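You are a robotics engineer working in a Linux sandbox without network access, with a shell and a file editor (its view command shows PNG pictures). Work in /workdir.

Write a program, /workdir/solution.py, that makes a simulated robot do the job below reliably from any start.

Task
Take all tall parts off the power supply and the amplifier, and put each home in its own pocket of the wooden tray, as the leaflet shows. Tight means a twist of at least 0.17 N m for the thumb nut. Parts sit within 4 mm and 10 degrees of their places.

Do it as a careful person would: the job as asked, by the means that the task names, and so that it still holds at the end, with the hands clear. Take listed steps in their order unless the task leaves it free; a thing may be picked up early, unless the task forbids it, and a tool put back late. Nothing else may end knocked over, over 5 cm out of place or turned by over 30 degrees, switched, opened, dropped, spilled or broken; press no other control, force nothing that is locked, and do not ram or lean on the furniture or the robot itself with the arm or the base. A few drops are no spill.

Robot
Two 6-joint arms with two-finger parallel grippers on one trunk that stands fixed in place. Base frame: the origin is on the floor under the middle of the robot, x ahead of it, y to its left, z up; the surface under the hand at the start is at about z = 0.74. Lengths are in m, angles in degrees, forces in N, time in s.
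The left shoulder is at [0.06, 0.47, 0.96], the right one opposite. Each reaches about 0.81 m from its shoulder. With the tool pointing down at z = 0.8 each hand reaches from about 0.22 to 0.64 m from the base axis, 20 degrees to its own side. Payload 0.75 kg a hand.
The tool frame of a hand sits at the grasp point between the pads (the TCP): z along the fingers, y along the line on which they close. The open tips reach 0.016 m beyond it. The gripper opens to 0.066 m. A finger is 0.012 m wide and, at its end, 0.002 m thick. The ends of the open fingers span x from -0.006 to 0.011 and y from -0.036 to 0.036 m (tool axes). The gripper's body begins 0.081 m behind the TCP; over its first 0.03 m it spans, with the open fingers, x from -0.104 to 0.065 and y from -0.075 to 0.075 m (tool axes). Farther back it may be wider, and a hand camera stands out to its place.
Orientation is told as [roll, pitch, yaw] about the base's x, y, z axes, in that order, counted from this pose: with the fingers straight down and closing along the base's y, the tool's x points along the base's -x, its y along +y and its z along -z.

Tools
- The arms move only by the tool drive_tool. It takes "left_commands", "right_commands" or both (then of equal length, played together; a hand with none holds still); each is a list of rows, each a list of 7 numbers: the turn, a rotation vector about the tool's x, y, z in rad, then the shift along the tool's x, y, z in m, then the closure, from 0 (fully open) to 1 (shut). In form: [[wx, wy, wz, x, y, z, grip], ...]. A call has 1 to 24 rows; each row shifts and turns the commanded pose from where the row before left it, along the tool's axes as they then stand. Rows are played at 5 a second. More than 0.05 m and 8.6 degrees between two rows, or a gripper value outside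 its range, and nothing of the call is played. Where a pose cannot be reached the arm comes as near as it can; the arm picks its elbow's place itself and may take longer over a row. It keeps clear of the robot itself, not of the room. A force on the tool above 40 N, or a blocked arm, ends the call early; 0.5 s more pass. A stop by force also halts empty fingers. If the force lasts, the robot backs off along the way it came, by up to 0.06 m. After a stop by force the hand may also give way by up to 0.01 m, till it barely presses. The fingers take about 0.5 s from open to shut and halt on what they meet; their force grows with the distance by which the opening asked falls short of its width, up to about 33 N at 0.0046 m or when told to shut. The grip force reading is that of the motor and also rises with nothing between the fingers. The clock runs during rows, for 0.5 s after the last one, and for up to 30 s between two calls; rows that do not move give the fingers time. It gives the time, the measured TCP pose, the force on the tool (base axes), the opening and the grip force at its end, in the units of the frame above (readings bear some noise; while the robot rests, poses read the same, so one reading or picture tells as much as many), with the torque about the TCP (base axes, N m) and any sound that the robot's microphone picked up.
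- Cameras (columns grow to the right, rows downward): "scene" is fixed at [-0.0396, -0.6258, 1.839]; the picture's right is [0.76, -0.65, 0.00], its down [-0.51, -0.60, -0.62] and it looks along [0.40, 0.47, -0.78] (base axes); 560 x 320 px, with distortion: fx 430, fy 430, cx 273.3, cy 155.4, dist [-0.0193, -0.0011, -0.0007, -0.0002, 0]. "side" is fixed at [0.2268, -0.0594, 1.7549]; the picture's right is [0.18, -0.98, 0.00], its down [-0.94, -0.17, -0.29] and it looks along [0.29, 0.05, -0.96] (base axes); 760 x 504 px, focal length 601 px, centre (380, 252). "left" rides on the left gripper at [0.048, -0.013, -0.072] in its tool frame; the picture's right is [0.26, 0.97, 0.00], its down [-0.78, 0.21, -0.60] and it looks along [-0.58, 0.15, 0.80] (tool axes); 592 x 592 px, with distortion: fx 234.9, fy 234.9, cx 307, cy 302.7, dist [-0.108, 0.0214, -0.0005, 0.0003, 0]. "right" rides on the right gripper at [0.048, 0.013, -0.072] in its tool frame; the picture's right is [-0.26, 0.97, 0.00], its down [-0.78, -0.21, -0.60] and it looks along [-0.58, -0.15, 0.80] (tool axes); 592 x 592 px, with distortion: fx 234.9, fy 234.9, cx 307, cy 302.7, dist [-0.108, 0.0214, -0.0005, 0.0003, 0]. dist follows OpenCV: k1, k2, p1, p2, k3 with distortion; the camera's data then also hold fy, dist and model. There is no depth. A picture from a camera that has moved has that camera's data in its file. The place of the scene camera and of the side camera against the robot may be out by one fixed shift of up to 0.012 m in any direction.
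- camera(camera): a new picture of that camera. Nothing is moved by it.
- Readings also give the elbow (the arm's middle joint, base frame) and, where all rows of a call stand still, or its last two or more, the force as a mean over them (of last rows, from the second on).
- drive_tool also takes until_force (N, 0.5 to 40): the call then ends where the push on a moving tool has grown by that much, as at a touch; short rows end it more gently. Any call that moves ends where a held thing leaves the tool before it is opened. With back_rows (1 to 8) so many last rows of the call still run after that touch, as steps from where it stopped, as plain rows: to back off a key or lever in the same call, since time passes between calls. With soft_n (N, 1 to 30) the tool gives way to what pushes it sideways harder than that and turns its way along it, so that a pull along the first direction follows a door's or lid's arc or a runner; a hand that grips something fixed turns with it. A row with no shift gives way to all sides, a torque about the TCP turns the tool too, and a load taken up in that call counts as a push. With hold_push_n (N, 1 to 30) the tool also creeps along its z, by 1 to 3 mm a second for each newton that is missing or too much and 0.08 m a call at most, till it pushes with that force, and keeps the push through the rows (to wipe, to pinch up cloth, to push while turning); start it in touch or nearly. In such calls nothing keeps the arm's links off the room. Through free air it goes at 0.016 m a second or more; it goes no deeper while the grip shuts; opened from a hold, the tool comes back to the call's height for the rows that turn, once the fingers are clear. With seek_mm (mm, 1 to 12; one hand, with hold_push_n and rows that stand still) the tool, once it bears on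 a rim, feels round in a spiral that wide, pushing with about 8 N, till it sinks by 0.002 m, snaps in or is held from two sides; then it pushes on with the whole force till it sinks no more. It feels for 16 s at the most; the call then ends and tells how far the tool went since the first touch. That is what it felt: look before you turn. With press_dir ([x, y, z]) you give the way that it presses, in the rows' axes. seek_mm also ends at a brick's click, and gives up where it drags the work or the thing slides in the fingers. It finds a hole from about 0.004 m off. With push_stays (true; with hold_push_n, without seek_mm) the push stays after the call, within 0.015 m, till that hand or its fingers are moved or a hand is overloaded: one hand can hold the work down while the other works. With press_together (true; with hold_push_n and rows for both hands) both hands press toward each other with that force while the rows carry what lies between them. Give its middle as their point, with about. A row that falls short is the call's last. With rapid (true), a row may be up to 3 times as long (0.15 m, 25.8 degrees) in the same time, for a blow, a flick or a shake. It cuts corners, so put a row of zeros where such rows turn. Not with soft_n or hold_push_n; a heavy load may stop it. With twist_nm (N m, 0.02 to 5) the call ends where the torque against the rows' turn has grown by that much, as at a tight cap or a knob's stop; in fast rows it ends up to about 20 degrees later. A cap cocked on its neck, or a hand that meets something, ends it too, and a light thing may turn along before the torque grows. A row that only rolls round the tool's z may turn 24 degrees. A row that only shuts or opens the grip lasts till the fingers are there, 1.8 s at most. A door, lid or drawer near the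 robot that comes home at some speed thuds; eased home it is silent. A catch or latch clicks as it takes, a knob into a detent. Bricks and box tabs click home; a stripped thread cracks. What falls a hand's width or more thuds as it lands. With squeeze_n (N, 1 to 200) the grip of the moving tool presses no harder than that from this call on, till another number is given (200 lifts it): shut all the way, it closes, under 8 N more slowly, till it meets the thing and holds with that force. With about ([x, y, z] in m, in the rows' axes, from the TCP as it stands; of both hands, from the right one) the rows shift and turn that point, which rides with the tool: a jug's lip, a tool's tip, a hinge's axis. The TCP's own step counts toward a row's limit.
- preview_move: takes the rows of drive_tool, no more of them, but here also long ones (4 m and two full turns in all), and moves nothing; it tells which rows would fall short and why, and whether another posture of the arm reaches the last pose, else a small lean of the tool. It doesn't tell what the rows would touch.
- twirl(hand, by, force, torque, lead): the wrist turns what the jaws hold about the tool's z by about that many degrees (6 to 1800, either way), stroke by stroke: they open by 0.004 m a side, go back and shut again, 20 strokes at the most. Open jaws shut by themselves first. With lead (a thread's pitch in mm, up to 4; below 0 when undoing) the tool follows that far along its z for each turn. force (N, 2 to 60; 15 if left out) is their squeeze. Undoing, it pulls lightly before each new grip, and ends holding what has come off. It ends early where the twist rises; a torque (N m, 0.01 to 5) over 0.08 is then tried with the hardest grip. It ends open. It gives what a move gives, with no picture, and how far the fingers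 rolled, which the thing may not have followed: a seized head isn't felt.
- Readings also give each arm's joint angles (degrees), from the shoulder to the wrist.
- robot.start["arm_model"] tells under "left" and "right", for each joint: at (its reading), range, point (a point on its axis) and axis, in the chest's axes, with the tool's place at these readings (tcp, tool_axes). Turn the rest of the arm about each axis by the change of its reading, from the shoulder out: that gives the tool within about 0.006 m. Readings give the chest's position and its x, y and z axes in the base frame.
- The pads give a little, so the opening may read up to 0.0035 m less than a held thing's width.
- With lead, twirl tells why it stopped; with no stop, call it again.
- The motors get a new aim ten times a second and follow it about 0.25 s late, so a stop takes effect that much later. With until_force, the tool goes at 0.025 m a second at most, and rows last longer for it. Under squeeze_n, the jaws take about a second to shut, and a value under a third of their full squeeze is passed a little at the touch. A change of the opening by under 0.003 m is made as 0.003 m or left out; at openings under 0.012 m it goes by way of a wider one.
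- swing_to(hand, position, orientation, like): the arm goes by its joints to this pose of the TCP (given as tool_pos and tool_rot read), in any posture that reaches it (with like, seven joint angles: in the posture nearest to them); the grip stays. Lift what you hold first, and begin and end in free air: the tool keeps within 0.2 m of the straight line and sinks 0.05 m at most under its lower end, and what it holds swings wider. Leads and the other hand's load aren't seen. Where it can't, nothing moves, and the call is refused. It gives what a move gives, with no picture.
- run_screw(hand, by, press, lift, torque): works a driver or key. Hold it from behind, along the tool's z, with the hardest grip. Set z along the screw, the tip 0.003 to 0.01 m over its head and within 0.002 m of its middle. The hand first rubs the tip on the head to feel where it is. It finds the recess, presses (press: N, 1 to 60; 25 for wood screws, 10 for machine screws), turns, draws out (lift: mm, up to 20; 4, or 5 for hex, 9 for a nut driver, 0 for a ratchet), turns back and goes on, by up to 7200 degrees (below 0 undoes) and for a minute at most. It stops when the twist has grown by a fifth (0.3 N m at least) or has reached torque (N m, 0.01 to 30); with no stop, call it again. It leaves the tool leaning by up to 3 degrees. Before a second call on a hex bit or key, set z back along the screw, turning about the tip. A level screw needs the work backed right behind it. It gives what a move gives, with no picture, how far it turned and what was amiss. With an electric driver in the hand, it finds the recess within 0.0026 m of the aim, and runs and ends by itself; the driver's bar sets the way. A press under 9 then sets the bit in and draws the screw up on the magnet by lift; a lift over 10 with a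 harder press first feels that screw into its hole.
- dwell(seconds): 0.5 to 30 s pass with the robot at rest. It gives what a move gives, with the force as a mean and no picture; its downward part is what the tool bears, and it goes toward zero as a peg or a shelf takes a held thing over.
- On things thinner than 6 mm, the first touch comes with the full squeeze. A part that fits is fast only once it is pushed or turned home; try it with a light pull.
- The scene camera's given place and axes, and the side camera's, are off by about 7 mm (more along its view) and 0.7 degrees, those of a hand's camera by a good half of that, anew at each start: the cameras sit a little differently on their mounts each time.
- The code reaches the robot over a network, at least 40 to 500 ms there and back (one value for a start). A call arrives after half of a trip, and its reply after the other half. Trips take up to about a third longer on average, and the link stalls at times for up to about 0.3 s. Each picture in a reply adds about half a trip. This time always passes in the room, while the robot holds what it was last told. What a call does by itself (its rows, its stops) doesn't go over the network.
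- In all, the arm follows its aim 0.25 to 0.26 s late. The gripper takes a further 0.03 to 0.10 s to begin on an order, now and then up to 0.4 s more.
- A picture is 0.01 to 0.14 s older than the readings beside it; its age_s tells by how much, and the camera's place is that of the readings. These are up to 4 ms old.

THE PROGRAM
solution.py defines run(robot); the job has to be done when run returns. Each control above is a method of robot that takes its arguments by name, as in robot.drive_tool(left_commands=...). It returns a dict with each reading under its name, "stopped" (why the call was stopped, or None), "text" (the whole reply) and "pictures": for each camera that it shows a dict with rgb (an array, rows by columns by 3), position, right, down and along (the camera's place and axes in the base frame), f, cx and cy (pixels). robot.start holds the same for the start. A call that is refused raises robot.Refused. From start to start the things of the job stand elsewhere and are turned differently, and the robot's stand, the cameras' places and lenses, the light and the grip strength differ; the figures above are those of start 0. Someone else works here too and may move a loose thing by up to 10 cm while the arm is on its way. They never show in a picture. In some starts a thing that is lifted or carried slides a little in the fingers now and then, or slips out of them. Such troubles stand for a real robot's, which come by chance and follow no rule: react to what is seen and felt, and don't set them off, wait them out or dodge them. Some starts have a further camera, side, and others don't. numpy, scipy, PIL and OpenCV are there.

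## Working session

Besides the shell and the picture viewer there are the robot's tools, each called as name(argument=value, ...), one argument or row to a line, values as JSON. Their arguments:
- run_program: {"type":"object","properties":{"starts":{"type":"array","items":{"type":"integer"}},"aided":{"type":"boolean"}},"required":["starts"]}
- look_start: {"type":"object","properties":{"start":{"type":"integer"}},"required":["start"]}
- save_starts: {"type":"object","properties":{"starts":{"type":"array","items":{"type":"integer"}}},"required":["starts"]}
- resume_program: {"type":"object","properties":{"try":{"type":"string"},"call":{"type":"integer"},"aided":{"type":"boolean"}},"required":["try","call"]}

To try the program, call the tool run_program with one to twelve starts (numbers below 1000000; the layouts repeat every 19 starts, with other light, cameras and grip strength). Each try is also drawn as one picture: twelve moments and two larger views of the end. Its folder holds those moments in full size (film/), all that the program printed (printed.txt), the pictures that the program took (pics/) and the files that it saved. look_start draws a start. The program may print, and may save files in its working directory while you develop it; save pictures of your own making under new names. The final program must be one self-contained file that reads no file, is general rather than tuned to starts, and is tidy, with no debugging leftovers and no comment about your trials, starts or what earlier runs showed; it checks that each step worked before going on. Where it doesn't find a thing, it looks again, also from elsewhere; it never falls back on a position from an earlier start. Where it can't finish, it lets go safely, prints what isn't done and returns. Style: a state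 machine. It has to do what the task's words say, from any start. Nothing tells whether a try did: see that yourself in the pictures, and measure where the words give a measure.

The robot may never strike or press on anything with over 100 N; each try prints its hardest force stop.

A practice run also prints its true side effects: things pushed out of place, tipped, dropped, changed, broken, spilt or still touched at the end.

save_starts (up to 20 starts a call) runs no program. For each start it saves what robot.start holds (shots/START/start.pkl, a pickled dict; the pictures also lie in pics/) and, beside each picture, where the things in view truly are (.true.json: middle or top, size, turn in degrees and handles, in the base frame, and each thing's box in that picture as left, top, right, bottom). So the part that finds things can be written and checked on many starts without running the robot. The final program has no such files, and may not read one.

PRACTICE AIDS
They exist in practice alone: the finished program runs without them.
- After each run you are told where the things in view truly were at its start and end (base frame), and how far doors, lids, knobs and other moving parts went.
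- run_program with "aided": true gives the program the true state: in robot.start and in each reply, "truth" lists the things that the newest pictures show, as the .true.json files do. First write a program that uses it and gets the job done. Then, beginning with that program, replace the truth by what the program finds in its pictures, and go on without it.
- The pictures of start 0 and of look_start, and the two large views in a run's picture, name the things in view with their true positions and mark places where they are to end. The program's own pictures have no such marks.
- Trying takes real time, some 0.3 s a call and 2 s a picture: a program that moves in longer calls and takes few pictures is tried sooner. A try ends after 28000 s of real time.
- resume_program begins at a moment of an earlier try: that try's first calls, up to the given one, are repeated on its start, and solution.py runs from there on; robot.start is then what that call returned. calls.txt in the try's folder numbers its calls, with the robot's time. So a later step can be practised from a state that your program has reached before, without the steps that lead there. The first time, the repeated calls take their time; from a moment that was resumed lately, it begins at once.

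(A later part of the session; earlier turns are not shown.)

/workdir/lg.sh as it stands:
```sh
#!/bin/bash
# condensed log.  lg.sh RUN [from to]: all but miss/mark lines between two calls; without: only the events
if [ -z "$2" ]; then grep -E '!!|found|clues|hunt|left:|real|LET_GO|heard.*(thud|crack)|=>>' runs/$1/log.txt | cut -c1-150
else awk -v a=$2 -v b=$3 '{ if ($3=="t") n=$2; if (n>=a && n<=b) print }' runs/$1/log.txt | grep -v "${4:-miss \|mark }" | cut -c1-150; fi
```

```bash
cd /workdir; for r in 127 130 135 139; do echo "== $r"; ./lg.sh 021_start$r | grep -v clues | cut -c1-130; done; cat t_stuck.py t_mc.py
```

```text
== 127
    hunt cover [55, 57, 60] 22s M 1.21 (0.53 786, fav 0.25) [0.378, 0.263, 0.762] tilt 0 yaw -1 TRUE d [-2, 4, 1] tilt 0 yaw 178.0
  found cover [0.378, 0.263, 0.762] tilt 0 yaw -1 TRUE d [-2, 4, 1] tilt 0 yaw 178.0
  =>> 1s nut held left lean 0 cost 3.5  [0.456, 0.09, 0.761] tilt 0 yaw 30
  !! missed nut 173
  =>> 0s nut held left lean 16 cost 0.3  home
  =>> 1s nut held left lean 0 cost 3.6  [0.456, 0.09, 0.761] tilt 0 yaw 30
  !! DROP nut 269
  !! carry nut 272 the nut left the left hand
    hunt nut [280, 282, 285] 10s M 0.96 (0.43 353, fav 0.25) [0.486, 0.104, 0.763] tilt 178 yaw 180
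  found nut [0.486, 0.104, 0.763] tilt 178 yaw 180
  !! doubted at release nut 310
    hunt nut [316, 318, 321] 9s M 0.97 (0.43 295, fav 0.25) [0.552, 0.557, 0.751] tilt 91 yaw -84
  found nut [0.552, 0.557, 0.751] tilt 91 yaw -84
  !! missed cover 417
  !! DROP narrow coil 488
  !! carry narrow coil 490 the narrow coil left the right hand
    hunt narrow coil [498, 500, 503] 6s M 1.07 (0.48 183, fav 0.00) [0.445, -0.287, 0.755] tilt 1 yaw -90 TRUE d [3, 4, 0] tilt 0 
  found narrow coil [0.445, -0.287, 0.755] tilt 1 yaw -90 TRUE d [3, 4, 0] tilt 0 yaw -90.0
  !! DROP wide coil 567
  !! carry wide coil 569 the wide coil left the left hand
    hunt wide coil [577, 579, 582] 8s M 1.22 (0.44 258, fav 0.25) [0.507, 0.25, 0.753] tilt 16 yaw 1 TRUE d [-2, 4, 0] tilt 16 yaw
  found wide coil [0.507, 0.25, 0.753] tilt 16 yaw 1 TRUE d [-2, 4, 0] tilt 16 yaw -106.0
  !! missed choke 626
  !! DROP choke 652
  !! carry choke 654 the choke left the left hand
    hunt choke [662, 664, 667] 15s M 1.01 (0.45 445, fav 0.25) [0.522, 0.212, 0.766] tilt 1 yaw -91 TRUE d [-2, 5, 1] tilt 0 yaw -
  found choke [0.522, 0.212, 0.766] tilt 1 yaw -91 TRUE d [-2, 5, 1] tilt 0 yaw -91.0
  !! missed choke 686
  !! missed choke 694
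  !! missed choke 704
  !! doubted at release choke 715
    hunt choke [721, 723, 726] 15s M 1.11 (0.52 438, fav 0.25) [0.556, 0.075, 0.761] tilt 8 yaw -92 TRUE d [-1, 4, 1] tilt 8 yaw -
  found choke [0.556, 0.075, 0.761] tilt 8 yaw -92 TRUE d [-1, 4, 1] tilt 8 yaw -92.0
  !! DROP short block 793
  !! carry short block 795 the short block left the right hand
    hunt short block [803, 805, 808] 11s M 0.82 (0.44 317, fav 0.08) [0.477, -0.327, 0.759] tilt 90 yaw -73 TRUE d [3, 3, 1] tilt 
    hunt short block [810, 812, 815] 9s M 0.83 (0.45 288, fav 0.08) [0.476, -0.327, 0.758] tilt 89 yaw -72 TRUE d [2, 3, 0] tilt 9
    hunt short block [817, 819, 822] 11s M 0.43 (0.32 308, fav -0.12) [0.58, -0.279, 0.787] tilt 93 yaw 95 TRUE d [106, 51, 29] ti
    hunt short block [824, 826, 828] 11s M 0.28 (0.21 226, fav -0.07) [0.594, -0.401, 0.786] tilt 50 yaw 92 TRUE d [120, -71, 28] 
    hunt short block [830, 832, 835] 9s M 0.02 (0.12 256, fav -0.18) [0.545, -0.585, 0.751] tilt 7 yaw 2 TRUE d [71, -255, -7] til
    hunt short block [837, 839, 842] 11s M 0.03 (0.17 200, fav -0.25) [0.503, -0.256, 0.761] tilt 81 yaw 54 TRUE d [29, 74, 3] til
  found short block [0.476, -0.327, 0.758] tilt 89 yaw -72 TRUE d [2, 3, 0] tilt 90 yaw -74.0
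  !! DROP slim capacitor 900
  !! carry slim capacitor 902 the slim capacitor left the right hand
    hunt slim capacitor [910, 912, 915] 7s M 1.03 (0.47 168, fav 0.25) [0.52, -0.305, 0.754] tilt 90 yaw -143 TRUE d [2, 3, 1] til
  found slim capacitor [0.52, -0.305, 0.754] tilt 90 yaw -143 TRUE d [2, 3, 1] tilt 90 yaw -54.0
  !! DROP long block 1003
  !! carry long block 1005 the long block left the right hand
    hunt long block [1013, 1015, 1018] 20s M 1.00 (0.61 515, fav 0.00) [0.567, -0.396, 0.766] tilt 1 yaw -90 TRUE d [3, 4, 1] tilt
  found long block [0.567, -0.396, 0.766] tilt 1 yaw -90 TRUE d [3, 4, 1] tilt 0 yaw -90.0
  !! DROP long block 1055
  !! carry long block 1057 the long block left the right hand
    hunt long block [1065, 1067, 1070] 24s M 1.15 (0.54 676, fav 0.25) [0.533, -0.094, 0.761] tilt 90 yaw 116 TRUE d [1, 4, 0] til
  found long block [0.533, -0.094, 0.761] tilt 90 yaw 116 TRUE d [1, 4, 0] tilt 90 yaw 144.0
  !! doubted at reach long block 1099
    hunt long block [1105, 1107, 1110] 15s M 1.06 (0.49 928, fav 0.25) [0.556, -0.527, 0.75] tilt 90 yaw 55 TRUE d [4, 4, 1] tilt 
  found long block [0.556, -0.527, 0.75] tilt 90 yaw 55 TRUE d [4, 4, 1] tilt 90 yaw 110.0
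  !! DROP fat capacitor 1175
  !! carry fat capacitor 1177 the fat capacitor left the right hand
    hunt fat capacitor [1185, 1187, 1189] 10s M 1.31 (0.64 356, fav 0.25) [0.565, -0.176, 0.771] tilt 1 yaw -0 TRUE d [1, 4, 1] ti
  found fat capacitor [0.565, -0.176, 0.771] tilt 1 yaw -0 TRUE d [1, 4, 1] tilt 0 yaw -78.0
  left: []
real 2252 cpu 315 sim 2897
== 130
    hunt cover [55, 57, 60] 25s M 0.86 (0.52 788, fav -0.09) [0.38, 0.345, 0.767] tilt 11 yaw 23 TRUE d [0, -4, 1] tilt 11 yaw 23.
    hunt cover [62, 64, 67] 24s M 0.88 (0.53 726, fav -0.09) [0.38, 0.345, 0.767] tilt 10 yaw 23 TRUE d [0, -4, 1] tilt 11 yaw 23.
    hunt cover [69, 71, 73] 25s M 0.15 (0.18 532, fav -0.19) [0.773, 0.171, 1.019] tilt 57 yaw 57 TRUE d [393, -178, 253] tilt 11 
    hunt cover [77, 79, 81] 25s M 0.21 (0.25 423, fav -0.25) [0.794, -0.278, 0.96] tilt 160 yaw -153 TRUE d [414, -627, 194] tilt 
    hunt cover [85, 87, 90] 33s M 0.06 (0.17 522, fav -0.25) [0.507, 0.371, 0.815] tilt 104 yaw 50 TRUE d [127, 22, 49] tilt 11 ya
  found cover [0.38, 0.345, 0.767] tilt 10 yaw 23 TRUE d [0, -4, 1] tilt 11 yaw 23.0
  !! unscrew nut 165 stopped in row 5 (left hand): the held thing left the tool; the commanded pose is now the measured one
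    hunt nut [174, 176, 179] 11s M 0.99 (0.59 246, fav 0.00) [0.46, 0.379, 0.812] tilt 0 yaw -90
  found nut [0.46, 0.379, 0.812] tilt 0 yaw -90
  !! unscrew nut 195 stopped in row 5 (left hand): the held thing left the tool; the commanded pose is now the measured one
    hunt nut [204, 206, 209] 12s M 0.93 (0.56 245, fav 0.00) [0.46, 0.379, 0.812] tilt 1 yaw 0
  found nut [0.46, 0.379, 0.812] tilt 1 yaw 0
  =>> 0s nut held left lean 0 cost 1.8  home
  =>> 1s nut held left lean 0 cost 3.7  [0.424, 0.046, 0.761] tilt 0 yaw 15
  !! DROP cover 400
  !! carry cover 402 the cover left the left hand
    hunt cover [410, 412, 415] 22s M 1.10 (0.61 833, fav 0.00) [0.366, 0.352, 0.764] tilt 6 yaw 12 TRUE d [-1, -4, 0] tilt 6 yaw 1
  found cover [0.366, 0.352, 0.764] tilt 6 yaw 12 TRUE d [-1, -4, 0] tilt 6 yaw 12.0
  !! DROP choke 562
  !! carry choke 564 the choke left the left hand
    hunt choke [572, 574, 577] 14s M 1.05 (0.48 460, fav 0.25) [0.507, 0.184, 0.759] tilt 1 yaw -86 TRUE d [-1, -4, 0] tilt 0 yaw 
  found choke [0.507, 0.184, 0.759] tilt 1 yaw -86 TRUE d [-1, -4, 0] tilt 0 yaw -86.0
  !! DROP short block 632
  !! carry short block 634 the short block left the right hand
    hunt short block [642, 644, 647] 12s M 1.26 (0.61 268, fav 0.25) [0.465, -0.175, 0.765] tilt 1 yaw 96 TRUE d [-3, -4, 1] tilt 
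  found short block [0.465, -0.175, 0.765] tilt 1 yaw 96 TRUE d [-3, -4, 1] tilt 0 yaw -85.0
  !! DROP slim capacitor 681
  !! carry slim capacitor 683 the slim capacitor left the right hand
    hunt slim capacitor [691, 693, 696] 7s M 0.96 (0.58 223, fav 0.00) [0.496, -0.404, 0.761] tilt 0 yaw 0 TRUE d [-3, -5, 1] tilt
  found slim capacitor [0.496, -0.404, 0.761] tilt 0 yaw 0 TRUE d [-3, -5, 1] tilt 0 yaw -91.0
  !! DROP long block 778
  !! carry long block 780 the long block left the right hand
    hunt long block [788, 790, 792] 24s M 1.32 (0.64 679, fav 0.25) [0.515, -0.085, 0.761] tilt 90 yaw 22 TRUE d [-2, -5, 0] tilt 
  found long block [0.515, -0.085, 0.761] tilt 90 yaw 22 TRUE d [-2, -5, 0] tilt 90 yaw 176.0
  !! DROP fat capacitor 850
  !! carry fat capacitor 852 the fat capacitor left the right hand
    hunt fat capacitor [860, 862, 865] 9s M 1.34 (0.65 356, fav 0.25) [0.519, -0.207, 0.77] tilt 0 yaw 0 TRUE d [-3, -5, 0] tilt 0
  found fat capacitor [0.519, -0.207, 0.77] tilt 0 yaw 0 TRUE d [-3, -5, 0] tilt 0 yaw -75.0
  !! DROP fat capacitor 902
  !! carry fat capacitor 904 the fat capacitor left the right hand
    hunt fat capacitor [912, 914, 916] 6s M 1.16 (0.56 257, fav 0.25) [0.673, -0.293, 0.752] tilt 87 yaw -151 TRUE d [-2, -6, 1] t
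  found fat capacitor [0.673, -0.293, 0.752] tilt 87 yaw -151 TRUE d [-2, -6, 1] tilt 90 yaw -68.0
  !! missed fat capacitor 937
  left: []
real 1897 cpu 297 sim 2363
== 135
    hunt cover [55, 57, 59] 17s M 1.27 (0.56 888, fav 0.25) [0.748, 0.245, 0.761] tilt 0 yaw 146 TRUE d [0, 2, 0] tilt 0 yaw -34.0
  found cover [0.748, 0.245, 0.761] tilt 0 yaw 146 TRUE d [0, 2, 0] tilt 0 yaw -34.0
  =>> 1s nut held left lean 0 cost 3.7  [0.42, 0.063, 0.761] tilt 0 yaw 30
  !! DROP nut 140
  !! carry nut 143 the nut left the left hand
    hunt nut [151, 153, 156] 11s M 1.15 (0.54 242, fav 0.25) [0.456, 0.1, 0.755] tilt 2 yaw 0
  found nut [0.456, 0.1, 0.755] tilt 2 yaw 0
  =>> 1s nut held left lean 0 cost 3.8  [0.42, 0.03, 0.761] tilt 0 yaw 30
  !! DROP nut 255
  !! carry nut 257 the nut left the left hand
    hunt nut [265, 267, 270] 11s M 1.23 (0.59 245, fav 0.25) [0.475, 0.164, 0.761] tilt 0 yaw -0
  found nut [0.475, 0.164, 0.761] tilt 0 yaw -0
  !! missed brace 336
  !! doubted at release brace 347
    hunt brace [353, 355, 357] 48s M 1.21 (0.58 686, fav 0.25) [0.496, -0.078, 0.754] tilt 3 yaw 93 TRUE d [2, 1, 1] tilt 3 yaw 93
  found brace [0.496, -0.078, 0.754] tilt 3 yaw 93 TRUE d [2, 1, 1] tilt 3 yaw 93.0
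  !! missed brace 375
  !! DROP cover 402
  !! carry cover 404 the cover left the left hand
    hunt cover [413, 415, 417] 20s M 1.10 (0.61 888, fav 0.00) [0.735, 0.25, 0.761] tilt 0 yaw 144 TRUE d [0, 1, 0] tilt 0 yaw -36
  found cover [0.735, 0.25, 0.761] tilt 0 yaw 144 TRUE d [0, 1, 0] tilt 0 yaw -36.0
  !! missed cover 442
  !! missed narrow coil 474
  !! DROP wide coil 518
  !! carry wide coil 520 the wide coil left the left hand
    hunt wide coil [528, 530, 533] 6s M 1.09 (0.49 258, fav 0.00) [0.508, 0.253, 0.755] tilt 0 yaw 0 TRUE d [0, 0, 0] tilt 0 yaw -
  found wide coil [0.508, 0.253, 0.755] tilt 0 yaw 0 TRUE d [0, 0, 0] tilt 0 yaw -91.0
  !! doubted at release wide coil 554
    hunt wide coil [560, 562, 565] 8s M 1.42 (0.53 258, fav 0.25) [0.447, 0.142, 0.756] tilt 2 yaw -0 TRUE d [1, 0, 1] tilt 0 yaw 
  found wide coil [0.447, 0.142, 0.756] tilt 2 yaw -0 TRUE d [1, 0, 1] tilt 0 yaw -103.0
  !! DROP choke 579
  !! carry choke 581 the choke left the left hand
    hunt choke [589, 591, 594] 10s M 0.94 (0.56 420, fav 0.00) [0.579, 0.25, 0.761] tilt 1 yaw -92 TRUE d [1, 0, 0] tilt 0 yaw -91
  found choke [0.579, 0.25, 0.761] tilt 1 yaw -92 TRUE d [1, 0, 0] tilt 0 yaw -91.0
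  !! doubted at release choke 619
    hunt choke [625, 627, 629] 14s M 1.25 (0.60 417, fav 0.25) [0.51, 0.095, 0.76] tilt 6 yaw -86 TRUE d [2, 0, 0] tilt 7 yaw -86.
  found choke [0.51, 0.095, 0.76] tilt 6 yaw -86 TRUE d [2, 0, 0] tilt 7 yaw -86.0
  !! doubted at release choke 685
    hunt choke [691, 693, 695] 15s M 1.15 (0.54 445, fav 0.25) [0.514, 0.045, 0.76] tilt 8 yaw -87 TRUE d [1, 0, 0] tilt 7 yaw -86
  found choke [0.514, 0.045, 0.76] tilt 8 yaw -87 TRUE d [1, 0, 0] tilt 7 yaw -86.0
  =>> 0s choke held left lean -23 cost 0.8  home
  !! missed choke 719
  !! DROP short block 766
  !! carry short block 768 the short block left the right hand
    hunt short block [776, 778, 781] 11s M 1.13 (0.53 300, fav 0.25) [0.479, -0.347, 0.755] tilt 91 yaw -72 TRUE d [2, 1, 0] tilt 
  found short block [0.479, -0.347, 0.755] tilt 91 yaw -72 TRUE d [2, 1, 0] tilt 90 yaw -95.0
  !! doubted at reach short block 787
    hunt short block [793, 795, 798] 12s M 1.14 (0.59 300, fav 0.15) [0.479, -0.347, 0.755] tilt 91 yaw -116 TRUE d [2, 1, 0] tilt
  found short block [0.479, -0.347, 0.755] tilt 91 yaw -116 TRUE d [2, 1, 0] tilt 90 yaw -95.0
  !! missed short block 819
  =>> 0s slim capacitor held right lean 1 cost 0.0  home
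  !! DROP fat capacitor 934
  !! carry fat capacitor 936 the fat capacitor left the right hand
    hunt fat capacitor [944, 946, 949] 7s M 0.85 (0.51 310, fav 0.00) [0.546, -0.387, 0.758] tilt 89 yaw 2 TRUE d [1, 0, 0] tilt 9
    hunt fat capacitor [953, 955, 957] 9s M 0.37 (0.37 239, fav -0.24) [0.503, 0.097, 0.777] tilt 96 yaw 43 TRUE d [-42, 484, 19] 
    hunt fat capacitor [961, 963, 965] 9s M 0.05 (0.24 221, fav -0.25) [0.499, -0.077, 0.772] tilt 178 yaw 180 TRUE d [-46, 310, 1
    hunt fat capacitor [967, 969, 972] 6s M -0.25 (0.26 270, fav 0.00) [0.512, -0.381, 0.76] tilt 96 yaw 177 TRUE d [-33, 6, 2] ti
    hunt fat capacitor [974, 976, 979] 9s M 0.70 (0.42 231, fav 0.00) [0.55, -0.388, 0.758] tilt 96 yaw 1 TRUE d [5, -1, 0] tilt 9
    hunt fat capacitor [981, 983, 986] 6s M 0.83 (0.50 222, fav 0.00) [0.548, -0.387, 0.757] tilt 87 yaw -179 TRUE d [3, 0, -1] ti
  found fat capacitor [0.546, -0.387, 0.758] tilt 89 yaw 2 TRUE d [1, 0, 0] tilt 90 yaw -87.0
  !! doubted at release fat capacitor 1009
    hunt fat capacitor [1015, 1017, 1020] 7s M 1.26 (0.60 292, fav 0.25) [0.554, -0.566, 0.752] tilt 89 yaw -90 TRUE d [3, 1, 1] t
  found fat capacitor [0.554, -0.566, 0.752] tilt 89 yaw -90 TRUE d [3, 1, 1] tilt 90 yaw 180.0
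  !! missed fat capacitor 1039
  left: [('choke', 'lost')]
    hunt choke [1112, 1114, 1116] 15s M 0.96 (0.58 450, fav 0.00) [0.515, 0.094, 0.76] tilt 10 yaw -88 TRUE d [1, 0, 0] tilt 11 ya
  found choke [0.515, 0.094, 0.76] tilt 10 yaw -88 TRUE d [1, 0, 0] tilt 11 yaw -88.0
  left: []
real 2072 cpu 316 sim 2564
== 139
    hunt cover [55, 57, 60] 22s M 1.16 (0.50 794, fav 0.25) [0.502, 0.467, 0.761] tilt 1 yaw 28 TRUE d [10, 2, 0] tilt 0 yaw 28.0
  found cover [0.502, 0.467, 0.761] tilt 1 yaw 28 TRUE d [10, 2, 0] tilt 0 yaw 28.0
  =>> 1s nut held left lean 0 cost 3.4  [0.45, 0.09, 0.749] tilt 0 yaw 30
  =>> 1s nut held left lean 0 cost 4.3  [0.45, 0.09, 0.749] tilt 0 yaw 15
  !! DROP brace 300
  !! carry brace 302 the brace left the left hand
    hunt brace [310, 312, 315] 57s M 1.25 (0.60 682, fav 0.25) [0.529, 0.347, 0.753] tilt 4 yaw 85 TRUE d [10, 1, 0] tilt 6 yaw -9
  found brace [0.529, 0.347, 0.753] tilt 4 yaw 85 TRUE d [10, 1, 0] tilt 6 yaw -95.0
  !! doubted at release brace 365
    hunt brace [371, 373, 375] 50s M 1.40 (0.69 653, fav 0.25) [0.569, -0.014, 0.754] tilt 20 yaw 90 TRUE d [11, 1, 1] tilt 21 yaw
  found brace [0.569, -0.014, 0.754] tilt 20 yaw 90 TRUE d [11, 1, 1] tilt 21 yaw 90.0
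  =>> 0s brace held right lean -40 cost 2.5  home
  !! set_down brace 394 stopped in row 5 (right hand): the held thing left the tool; the commanded pose is now the measured one
    hunt brace [404, 406, 408] 48s M 0.97 (0.58 580, fav 0.00) [0.569, -0.018, 0.752] tilt 1 yaw 91 TRUE d [10, 1, 2] tilt 0 yaw 9
  found brace [0.569, -0.018, 0.752] tilt 1 yaw 91 TRUE d [10, 1, 2] tilt 0 yaw 91.0
  !! DROP cover 421
  !! carry cover 423 the cover left the left hand
    hunt cover [431, 433, 436] 19s M 1.23 (0.61 714, fav 0.13) [0.562, 0.47, 0.761] tilt 0 yaw 113 TRUE d [11, 1, 0] tilt 0 yaw -6
  found cover [0.562, 0.47, 0.761] tilt 0 yaw 113 TRUE d [11, 1, 0] tilt 0 yaw -67.0
  =>> 0s cover held left lean 39 cost 10.0  [0.45, -0.03, 0.762] tilt 0 yaw 90
  =>> 0s narrow coil held left lean 10 cost 0.1  home
  !! DROP choke 627
  !! carry choke 629 the choke left the left hand
    hunt choke [637, 639, 641] 14s M 1.31 (0.63 440, fav 0.25) [0.598, 0.21, 0.759] tilt 179 yaw 87 TRUE d [11, 2, 0] tilt 180 yaw
  found choke [0.598, 0.21, 0.759] tilt 179 yaw 87 TRUE d [11, 2, 0] tilt 180 yaw 87.0
  !! carry choke 682 stopped in row 6 (left hand): the held thing left the tool; the commanded pose is now the measured one
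    hunt choke [691, 693, 696] 7s M 0.90 (0.54 438, fav 0.00) [0.553, 0.561, 0.752] tilt 90 yaw 10 TRUE d [9, 1, 0] tilt 90 yaw 10
    hunt choke [700, 702, 704] 10s M 0.26 (0.31 409, fav -0.25) [0.491, -0.031, 0.767] tilt 87 yaw 90 TRUE d [49, -331, 7] tilt 0 
    hunt choke [708, 710, 712] 14s M 0.21 (0.27 271, fav -0.25) [0.601, -0.003, 0.766] tilt 173 yaw 94 TRUE d [159, -303, 6] tilt 
    hunt choke [716, 718, 721] 11s M 0.18 (0.26 416, fav -0.25) [0.495, -0.154, 0.766] tilt 86 yaw -159 TRUE d [53, -454, 6] tilt 
    hunt choke [725, 728, 730] 15s M 0.38 (0.38 438, fav -0.25) [0.524, 0.146, 0.773] tilt 73 yaw -13 TRUE d [82, -154, 13] tilt 0
  found choke [0.553, 0.561, 0.752] tilt 90 yaw 10 TRUE d [9, 1, 0] tilt 90 yaw 10.0
  !! doubted at release choke 782
    hunt choke [788, 790, 793] 14s M 1.26 (0.61 411, fav 0.25) [0.598, 0.107, 0.76] tilt 1 yaw -89 TRUE d [11, 2, 1] tilt 0 yaw -9
  found choke [0.598, 0.107, 0.76] tilt 1 yaw -89 TRUE d [11, 2, 1] tilt 0 yaw -90.0
  !! DROP transformer 805
  !! carry transformer 807 the transformer left the left hand
    hunt transformer [815, 817, 820] 10s M 0.89 (0.54 596, fav 0.00) [0.52, 0.384, 0.765] tilt 1 yaw -86 TRUE d [10, 1, 0] tilt 0 
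    hunt transformer [824, 826, 828] 10s M 0.11 (0.18 489, fav -0.19) [0.489, -0.06, 0.771] tilt 68 yaw 97 TRUE d [-21, -443, 6] t
    hunt transformer [832, 834, 836] 16s M 0.15 (0.24 526, fav -0.25) [0.572, 0.18, 0.769] tilt 98 yaw 174 TRUE d [62, -203, 4] ti
    hunt transformer [840, 842, 845] 12s M 0.12 (0.22 554, fav -0.25) [0.501, -0.152, 0.769] tilt 98 yaw 92 TRUE d [-9, -535, 4] t
    hunt transformer [849, 851, 854] 15s M 0.33 (0.35 566, fav -0.25) [0.528, 0.197, 0.779] tilt 170 yaw 2 TRUE d [18, -186, 14] t
  found transformer [0.52, 0.384, 0.765] tilt 1 yaw -86 TRUE d [10, 1, 0] tilt 0 yaw -87.0
  !! DROP long block 958
  !! carry long block 960 the long block left the right hand
    hunt long block [968, 970, 973] 24s M 1.11 (0.52 675, fav 0.25) [0.605, -0.132, 0.761] tilt 90 yaw -44 TRUE d [13, 2, 0] tilt 
  found long block [0.605, -0.132, 0.761] tilt 90 yaw -44 TRUE d [13, 2, 0] tilt 90 yaw 175.0
  !! DROP fat capacitor 1043
  !! carry fat capacitor 1045 the fat capacitor left the right hand
    hunt fat capacitor [1053, 1055, 1058] 7s M 1.12 (0.52 273, fav 0.25) [0.559, -0.278, 0.76] tilt 85 yaw 91 TRUE d [13, 1, 1] ti
  found fat capacitor [0.559, -0.278, 0.76] tilt 85 yaw 91 TRUE d [13, 1, 1] tilt 85 yaw -22.0
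  =>> 0s fat capacitor held right lean -51 cost 4.0  home
  left: [('slim capacitor', 'lost')]
    hunt slim capacitor [1150, 1152, 1155] 8s M 1.13 (0.53 145, fav 0.25) [0.601, -0.17, 0.757] tilt 67 yaw 32 TRUE d [12, 1, 0] t
  found slim capacitor [0.601, -0.17, 0.757] tilt 67 yaw 32 TRUE d [12, 1, 0] tilt 67 yaw -28.0
  =>> 2s slim capacitor held right lean 102 cost 8.4  [0.555, -0.526, 0.746] tilt 90 yaw -180
  left: []
real 2397 cpu 471 sim 2907
from t_find import *
def stuck(run):
    k=[k for w,k in recs(run) if w=='hunt' and k['fit'] is not None and k['merit']>.75][-1]
    B=bench(k); part=B.parts[k['index']]; B.put(part,part.kind.levelled(k['fit']) if '113' in run else k['fit'],'loose'); return B,part
if __name__=='__main__':
  for run in sys.argv[1:]:
    B,part=stuck(run); t=time.time(); P=Planner(B,part); print(P.start.round(3))
    leg=P.plan(); print(run,leg.cost,time.time()-t)
    st=P.stances(); pick=np.concatenate([P.costs((P.start@s.offset)[None],P.grasps,wider=s.wider)+s.cost for s in st],1).min((1,3))
    lean=np.array([round(math.atan2(-g[0][2,0],-g[0][2,2])/DEG) for g in P.grasps.poses])
    for h in (0,1): print(' pick',HANDS[h],[(int(P.grasps.widths[i]*1e3),int(lean[i]),round(float(pick[h,i]),1)) for i in np.flatnonzero(np.isfinite(pick[h]))])
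    d=P.costs(P.homes,P.grasps,3.8*MM).min((1,3))
    for h in (0,1): print(' home',HANDS[h],[(int(P.grasps.widths[i]*1e3),int(lean[i]),round(float(d[h,i]),1)) for i in np.flatnonzero(np.isfinite(d[h]))])
    places,risks=P.put_downs(True); each=P.costs(places,P.grasps).min(3); up=places[:,2,2]>.5
    for nm,w in (('upright',up),('lying',~up)):
      for h in (0,1): e=each[h][w].min(0); print(' ',nm,w.sum(),HANDS[h],[(int(P.grasps.widths[i]*1e3),int(lean[i]),round(float(e[i]),1)) for i in np.flatnonzero(np.isfinite(e))]) if w.sum() else 0
"""random drops: can the planner bring the part home?"""
import sys,pickle,os,time
from t_plan import *
def sample(seed):
    rng=np.random.default_rng(seed); s=int(rng.integers(19)); B=setup(s)
    order=sorted(B.parts,key=lambda p:list(KINDS).index(p.kind.name)); k=int(rng.integers(17))
    for p in order[:k]:
        pk=B.free_pockets(p); pk=pk[rng.integers(len(pk))]; B.put(p,B.home(pk),'home',pk)
    part=order[k]; kind=part.kind; a=B.pose_of(part)[:3,3]; b=B.home(B.free_pockets(part)[0])[:3,3]
    relief=Relief(B,but=part); edge=B.table()[0,3]
    for _ in range(50):
        u=rng.random(); at=a if u<.3 else b if u<.55 else a+(b-a)*rng.random() if u<.88 else np.array([edge+.04,0,0])
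        at=at+np.r_[rng.normal(0,.022,2),0]
        if at[0]<edge+.012: continue
        R=[np.eye(3),rot_y(math.pi),rot_y(math.pi/2),rot_x(math.pi/2),rot_y(-math.pi/2),rot_x(-math.pi/2)]
        h=np.array([np.ptp(kind.corners@r[2]) for r in R]); w=(h.min()/h)**3*np.array([2,.7*(not kind.reversible),1,1,1,1])
        if kind.reversible and not kind.symmetry: w[2:]*=.1
        if not kind.symmetry: w[3]=w[5]=0
        side=rot_z(rng.uniform(0,2*math.pi))@R[rng.choice(6,p=w/w.sum())]
        att=pose(side)
        pts=at+np.array(list(itertools.product(np.linspace(-.006,.006,5),np.linspace(-.006,.006,5),[0])))
        G=[g for lean in (False,True) for g in relief.resting_poses(kind,[att],[pts],8*DEG,lean)]
        if not G: continue
        G=np.concatenate(G); z=G[:,2,:3]@kind.middle+G[:,2,3]+rng.random(len(G))*1e-4; T=G[z.argmin()]
        cloud=apply(T,kind.cloud)
        if cloud[:,2].min()>TRAY_Z+.004 or min(body.distance(apply(inv(P),cloud)).min() for body,P,_ in B.bodies(part))<-.5*MM: continue
        if kind.reversible and T[2,2]<-.2: T=kind.turned(T,rot_of(T[:3,1]*math.pi))
        B.put(part,T,'loose'); return B,part,s
def solve(B,part):
    txt=''; worst=0
    for n in range(6):
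        leg=Planner(B,part).plan()
        if not np.isfinite(leg.cost): return False,txt+' !!!',n
        G=B.pose_at(leg.goal)
        txt+=' %s%d/%.0f:%.1f'%(leg.hand[0],round(math.atan2(-leg.grasp[2,0],-leg.grasp[2,2])/DEG),leg.width*1e3,leg.cost)+('' if leg.pocket else '@%.0f'%(tilt_of(G)/DEG))
        B.put(part,G,'home' if leg.pocket else 'loose',leg.pocket)
        if leg.pocket: return True,txt,n+1
    return False,txt+' LOOP',6
if __name__=='__main__':
    seeds=range(int(sys.argv[1]),int(sys.argv[2])) if len(sys.argv)==3 else map(int,sys.argv[2].split(','))
    for seed in seeds:
        B,part,s=sample(seed); T=B.pose_of(part); t=time.time()
        ok,txt,n=solve(B,part)
        print(seed,'ok' if ok else 'FAIL',n,'L%d'%s,part.kind.name,apply(T,part.kind.middle).round(3).tolist(),'tilt %.0f'%(tilt_of(T)/DEG),txt,'%.0fs'%(time.time()-t),flush=True)
```

```bash
cd /workdir; ./lg.sh 021_start123 | head -40; cat t_find.py; cat t_cred.py
```

```text
    clues cover (0.466 0.457: 0.85) (0.845 0.245: 0.26) (0.427 0.394: 0.18) (0.489 0.527: 0.17)
    hunt cover [55, 57, 60] 17s M 0.53 (0.15 600, fav 0.25) [0.49, 0.445, 0.766] tilt 174 yaw -4 TRUE d [-57, 10, 5] tilt 0 yaw 113.0
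    hunt cover [] 0s None
    hunt cover [62, 64, 67] 23s M 0.40 (0.18 472, fav 0.08) [0.455, 0.403, 0.764] tilt 174 yaw -90 TRUE d [-92, -32, 3] tilt 0 yaw 113.0
    hunt cover [69, 71, 74] 21s M 0.08 (0.12 535, fav -0.15) [0.528, 0.489, 0.764] tilt 177 yaw -66 TRUE d [-19, 54, 3] tilt 0 yaw 113.0
    hunt cover [76, 78, 81] 31s M 0.19 (0.24 449, fav -0.25) [0.52, 0.322, 0.811] tilt 105 yaw 41 TRUE d [-27, -113, 50] tilt 0 yaw 113.0
    hunt cover [83, 85, 88] 46s M 0.40 (0.36 433, fav -0.25) [0.576, 0.3, 0.787] tilt 140 yaw -80 TRUE d [29, -135, 26] tilt 0 yaw 113.0
    hunt cover [90, 92, 95] 43s M 0.66 (0.50 481, fav -0.25) [0.548, 0.434, 0.761] tilt 179 yaw -67 TRUE d [1, -1, 0] tilt 0 yaw 113.0
    hunt cover [97, 99, 102] 47s M 0.23 (0.26 455, fav -0.25) [0.495, 0.324, 0.816] tilt 124 yaw 100 TRUE d [-52, -111, 55] tilt 0 yaw 113.0
    hunt cover [104, 106, 109] 45s M 0.15 (0.22 741, fav -0.25) [0.45, 0.267, 0.791] tilt 7 yaw 96 TRUE d [-97, -168, 30] tilt 0 yaw 113.0
    hunt cover [111, 113, 116] 46s M 0.11 (0.20 435, fav -0.25) [0.515, 0.168, 0.776] tilt 87 yaw -115 TRUE d [-32, -267, 15] tilt 0 yaw 113.0
    hunt cover [118, 120, 123] 47s M 0.22 (0.26 466, fav -0.25) [0.568, 0.298, 0.816] tilt 126 yaw 74 TRUE d [21, -137, 55] tilt 0 yaw 113.0
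  found cover False
  !! search cover 123 the cover wasn't found
  =>> 1s nut held left lean 0 cost 3.6  [0.39, 0.029, 0.749] tilt 0 yaw 30
  =>> 1s nut held left lean 0 cost 4.1  [0.39, 0.056, 0.749] tilt 0 yaw 30
  !! pull narrow coil 399 stopped in row 5 (right hand): the held thing left the tool; the commanded pose is now the measured one
    clues narrow coil (0.444 -0.450: 0.00) (0.606 -0.341: 0.27) (0.604 -0.449: 0.24) (0.562 -0.444: 0.17) (0.511 0.232: 0.14)
    hunt narrow coil [408, 410, 413] 6s M 1.11 (0.50 183, fav 0.00) [0.444, -0.45, 0.755] tilt 1 yaw 0 TRUE d [2, -1, 0] tilt 0 yaw -90.0
  found narrow coil [0.444, -0.45, 0.755] tilt 1 yaw 0 TRUE d [2, -1, 0] tilt 0 yaw -90.0
  =>> 0s wide coil held right lean 10 cost 1.9  home
  !! DROP long block 801
  !! carry long block 803 the long block left the right hand
    clues long block (0.568 -0.450: 0.00) (0.570 -0.342: 0.09) (0.490 -0.219: 0.06)
    hunt long block [811, 813, 816] 19s M 1.06 (0.63 482, fav 0.00) [0.565, -0.45, 0.765] tilt 0 yaw 90 TRUE d [2, -1, 0] tilt 0 yaw -90.0
  found long block [0.565, -0.45, 0.765] tilt 0 yaw 90 TRUE d [2, -1, 0] tilt 0 yaw -90.0
  =>> 0s long block held left lean 10 cost 0.1  home
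  !! DROP long block 875
  !! carry long block 878 the long block left the right hand
    clues long block (0.517 0.030: 1.57) (0.568 -0.342: 0.01) (0.530 0.093: 0.15) (0.489 -0.215: 0.12) (0.460 0.060: 0.11)
    hunt long block [886, 888, 891] 23s M 1.31 (0.64 647, fav 0.25) [0.51, 0.03, 0.77] tilt 0 yaw 77 TRUE d [1, -1, 1] tilt 0 yaw 77.0
  found long block [0.51, 0.03, 0.77] tilt 0 yaw 77 TRUE d [1, -1, 1] tilt 0 yaw 77.0
  !! DROP fat capacitor 928
  !! carry fat capacitor 930 the fat capacitor left the right hand
    clues fat capacitor (0.448 -0.036: 1.50) (0.528 -0.396: 0.01) (0.476 0.001: 0.12) (0.469 -0.078: 0.12) (0.508 0.043: 0.07)
    hunt fat capacitor [938, 940, 942] 9s M 1.34 (0.65 345, fav 0.25) [0.447, -0.033, 0.764] tilt 1 yaw -0 TRUE d [1, 0, 0] tilt 0 yaw -52.0
  found fat capacitor [0.447, -0.033, 0.764] tilt 1 yaw -0 TRUE d [1, 0, 0] tilt 0 yaw -52.0
  left: [('cover', 'lost')]
    clues cover (0.533 0.432: 0.85) (0.836 0.246: 0.23) (0.607 0.423: 0.20) (0.572 0.495: 0.17)
    hunt cover [1051, 1053, 1056] 19s M 1.41 (0.64 794, fav 0.25) [0.548, 0.434, 0.761] tilt 0 yaw 113 TRUE d [1, -1, 0] tilt 0 yaw 113.0
from rv import *
import time,os
TRUE={'transformer':'main transformer','choke':'little choke','wide coil':'wide ring coil','narrow coil':'narrow ring coil','long block':'long cooling block','short block':'short cooling block','cover':'shield cover','brace':'steel brace'}
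def collect(runs):
    """one case per search: the first hunt; and the later hunts (mostly without the part in reach)"""
    out=[]
    for run in runs:
        P=pics(run); last=None
        for w,k in recs(run):
            if w!='hunt' or k['reach']>.2: continue
            k['run']=run; k['pics']=[P[v['call']] for v in k['views']]
            known=[]; B=bench(k)
            kind=KINDS[k['kind']]
            known=[apply(B.pose_of(p),kind.middle) for i,p in enumerate(B.parts) if p.kind is kind and i!=k['index'] and p.state!='lost']
            th=[t for t in k['truth'] if t['name']==TRUE.get(k['kind'],k['kind']) and all(np.linalg.norm(c-t['centre'])>.008 for c in known)]
            k['true']=th[0] if th else None; del k['truth']
            out.append(k)
    return out
def bench(k):
    cal=Calibration({h:np.array([0.06,0.47*SIDE[h],0.96]) for h in HANDS}); cal.x=k['bench']['x']
    B=Bench(cal); B.leaflet=k['bench']['leaflet']; B.parts=[Part(KINDS[n],Place(b,l),*r) for n,b,l,*r in k['bench']['parts']]; return B
class W(Workplace):
    def __init__(s,k): s.bench=bench(k); s.calibration=s.bench.calibration
    def sights(s,views,but=None):
        bodies=s.bench.bodies(but)+[(TrayTop,s.calibration.landmark('tray'),.3*MM)]
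        return [(v,bodies) for v in views]
def views_of(k):
    out=[]
    for pic,vi in zip(k['pics'],k['views']):
        v=View(pic); v.pose=vi['pose']; v.tool=vi['tool']; v.gap=vi['gap']; v.hand=vi['hand']; v.call=vi['call']
        v.fingers=[(body, v.tool @ pose(None, (0, s * v.gap / 2, 0)), 1.5 * MM) for s in (1, -1) for body in FINGER_BODIES[s]]; out.append(v)
    return out
def cases():
    return [pickle.load(open('cases/'+f,'rb')) for f in sorted(os.listdir('cases'))]
def case(name): return pickle.load(open('cases/%s.pkl'%name,'rb'))
if __name__=='__main__':
    os.makedirs('cases',exist_ok=True); n=m=0
    for run in sys.argv[1:]:
      for k in collect([run]):
        near=k['true'] and np.linalg.norm((k['true']['centre']-k['middle'])[:2])<.12
        if near or (k['kind']=='nut' and k['views'][0]['call']<450) or k['views'][0]['call']%3==0:
            pickle.dump(k,open('cases/%s_%04d.pkl'%(run.split('t')[-1],k['views'][0]['call']),'wb')); n+=1; m+=bool(near)
    print(n,m)
from t_clue import *
import lib
run=sys.argv[1]; want=set(map(int,sys.argv[2:])); ims=[]
for what,k in recs(run):
    if what=='clues': K=k; w=None
    if what=='hunt' and k['views'] and k['views'][0]['call'] in want:
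        if w is None: w,part=setup(run,K); tr=w.trail(part); tr.finds=()
        views=[mk(run,v) for v in k['views']]; w.look_round=lambda m: views; t=time.time()
        m,T=w.sighting(part,tr,k['middle'],k['reach']); c=apply(T,part.kind.middle)
        th=[t for t in k['truth'] if t['name']==TRUE.get(part.kind.name,part.kind.name)]
        t_=th and min(th,key=lambda t:np.linalg.norm(c-t['centre']))
        print(part.kind.name,views[0].call,'%.0fs merit %.2f fav %.2f'%(time.time()-t,m,tr.favour(T)),np.round(c,3),'tilt %.0f'%(tilt_of(T)/DEG),t_ and (np.round((c-t_['centre'])*1e3),t_['tilt']),flush=True)
        ims+=[tile(v,part.kind,T,n=260,label='%d %.2f'%(v.call,m)) for v in views]
geo.save('rv'+run[-2:],geo.grid(ims,6))
```

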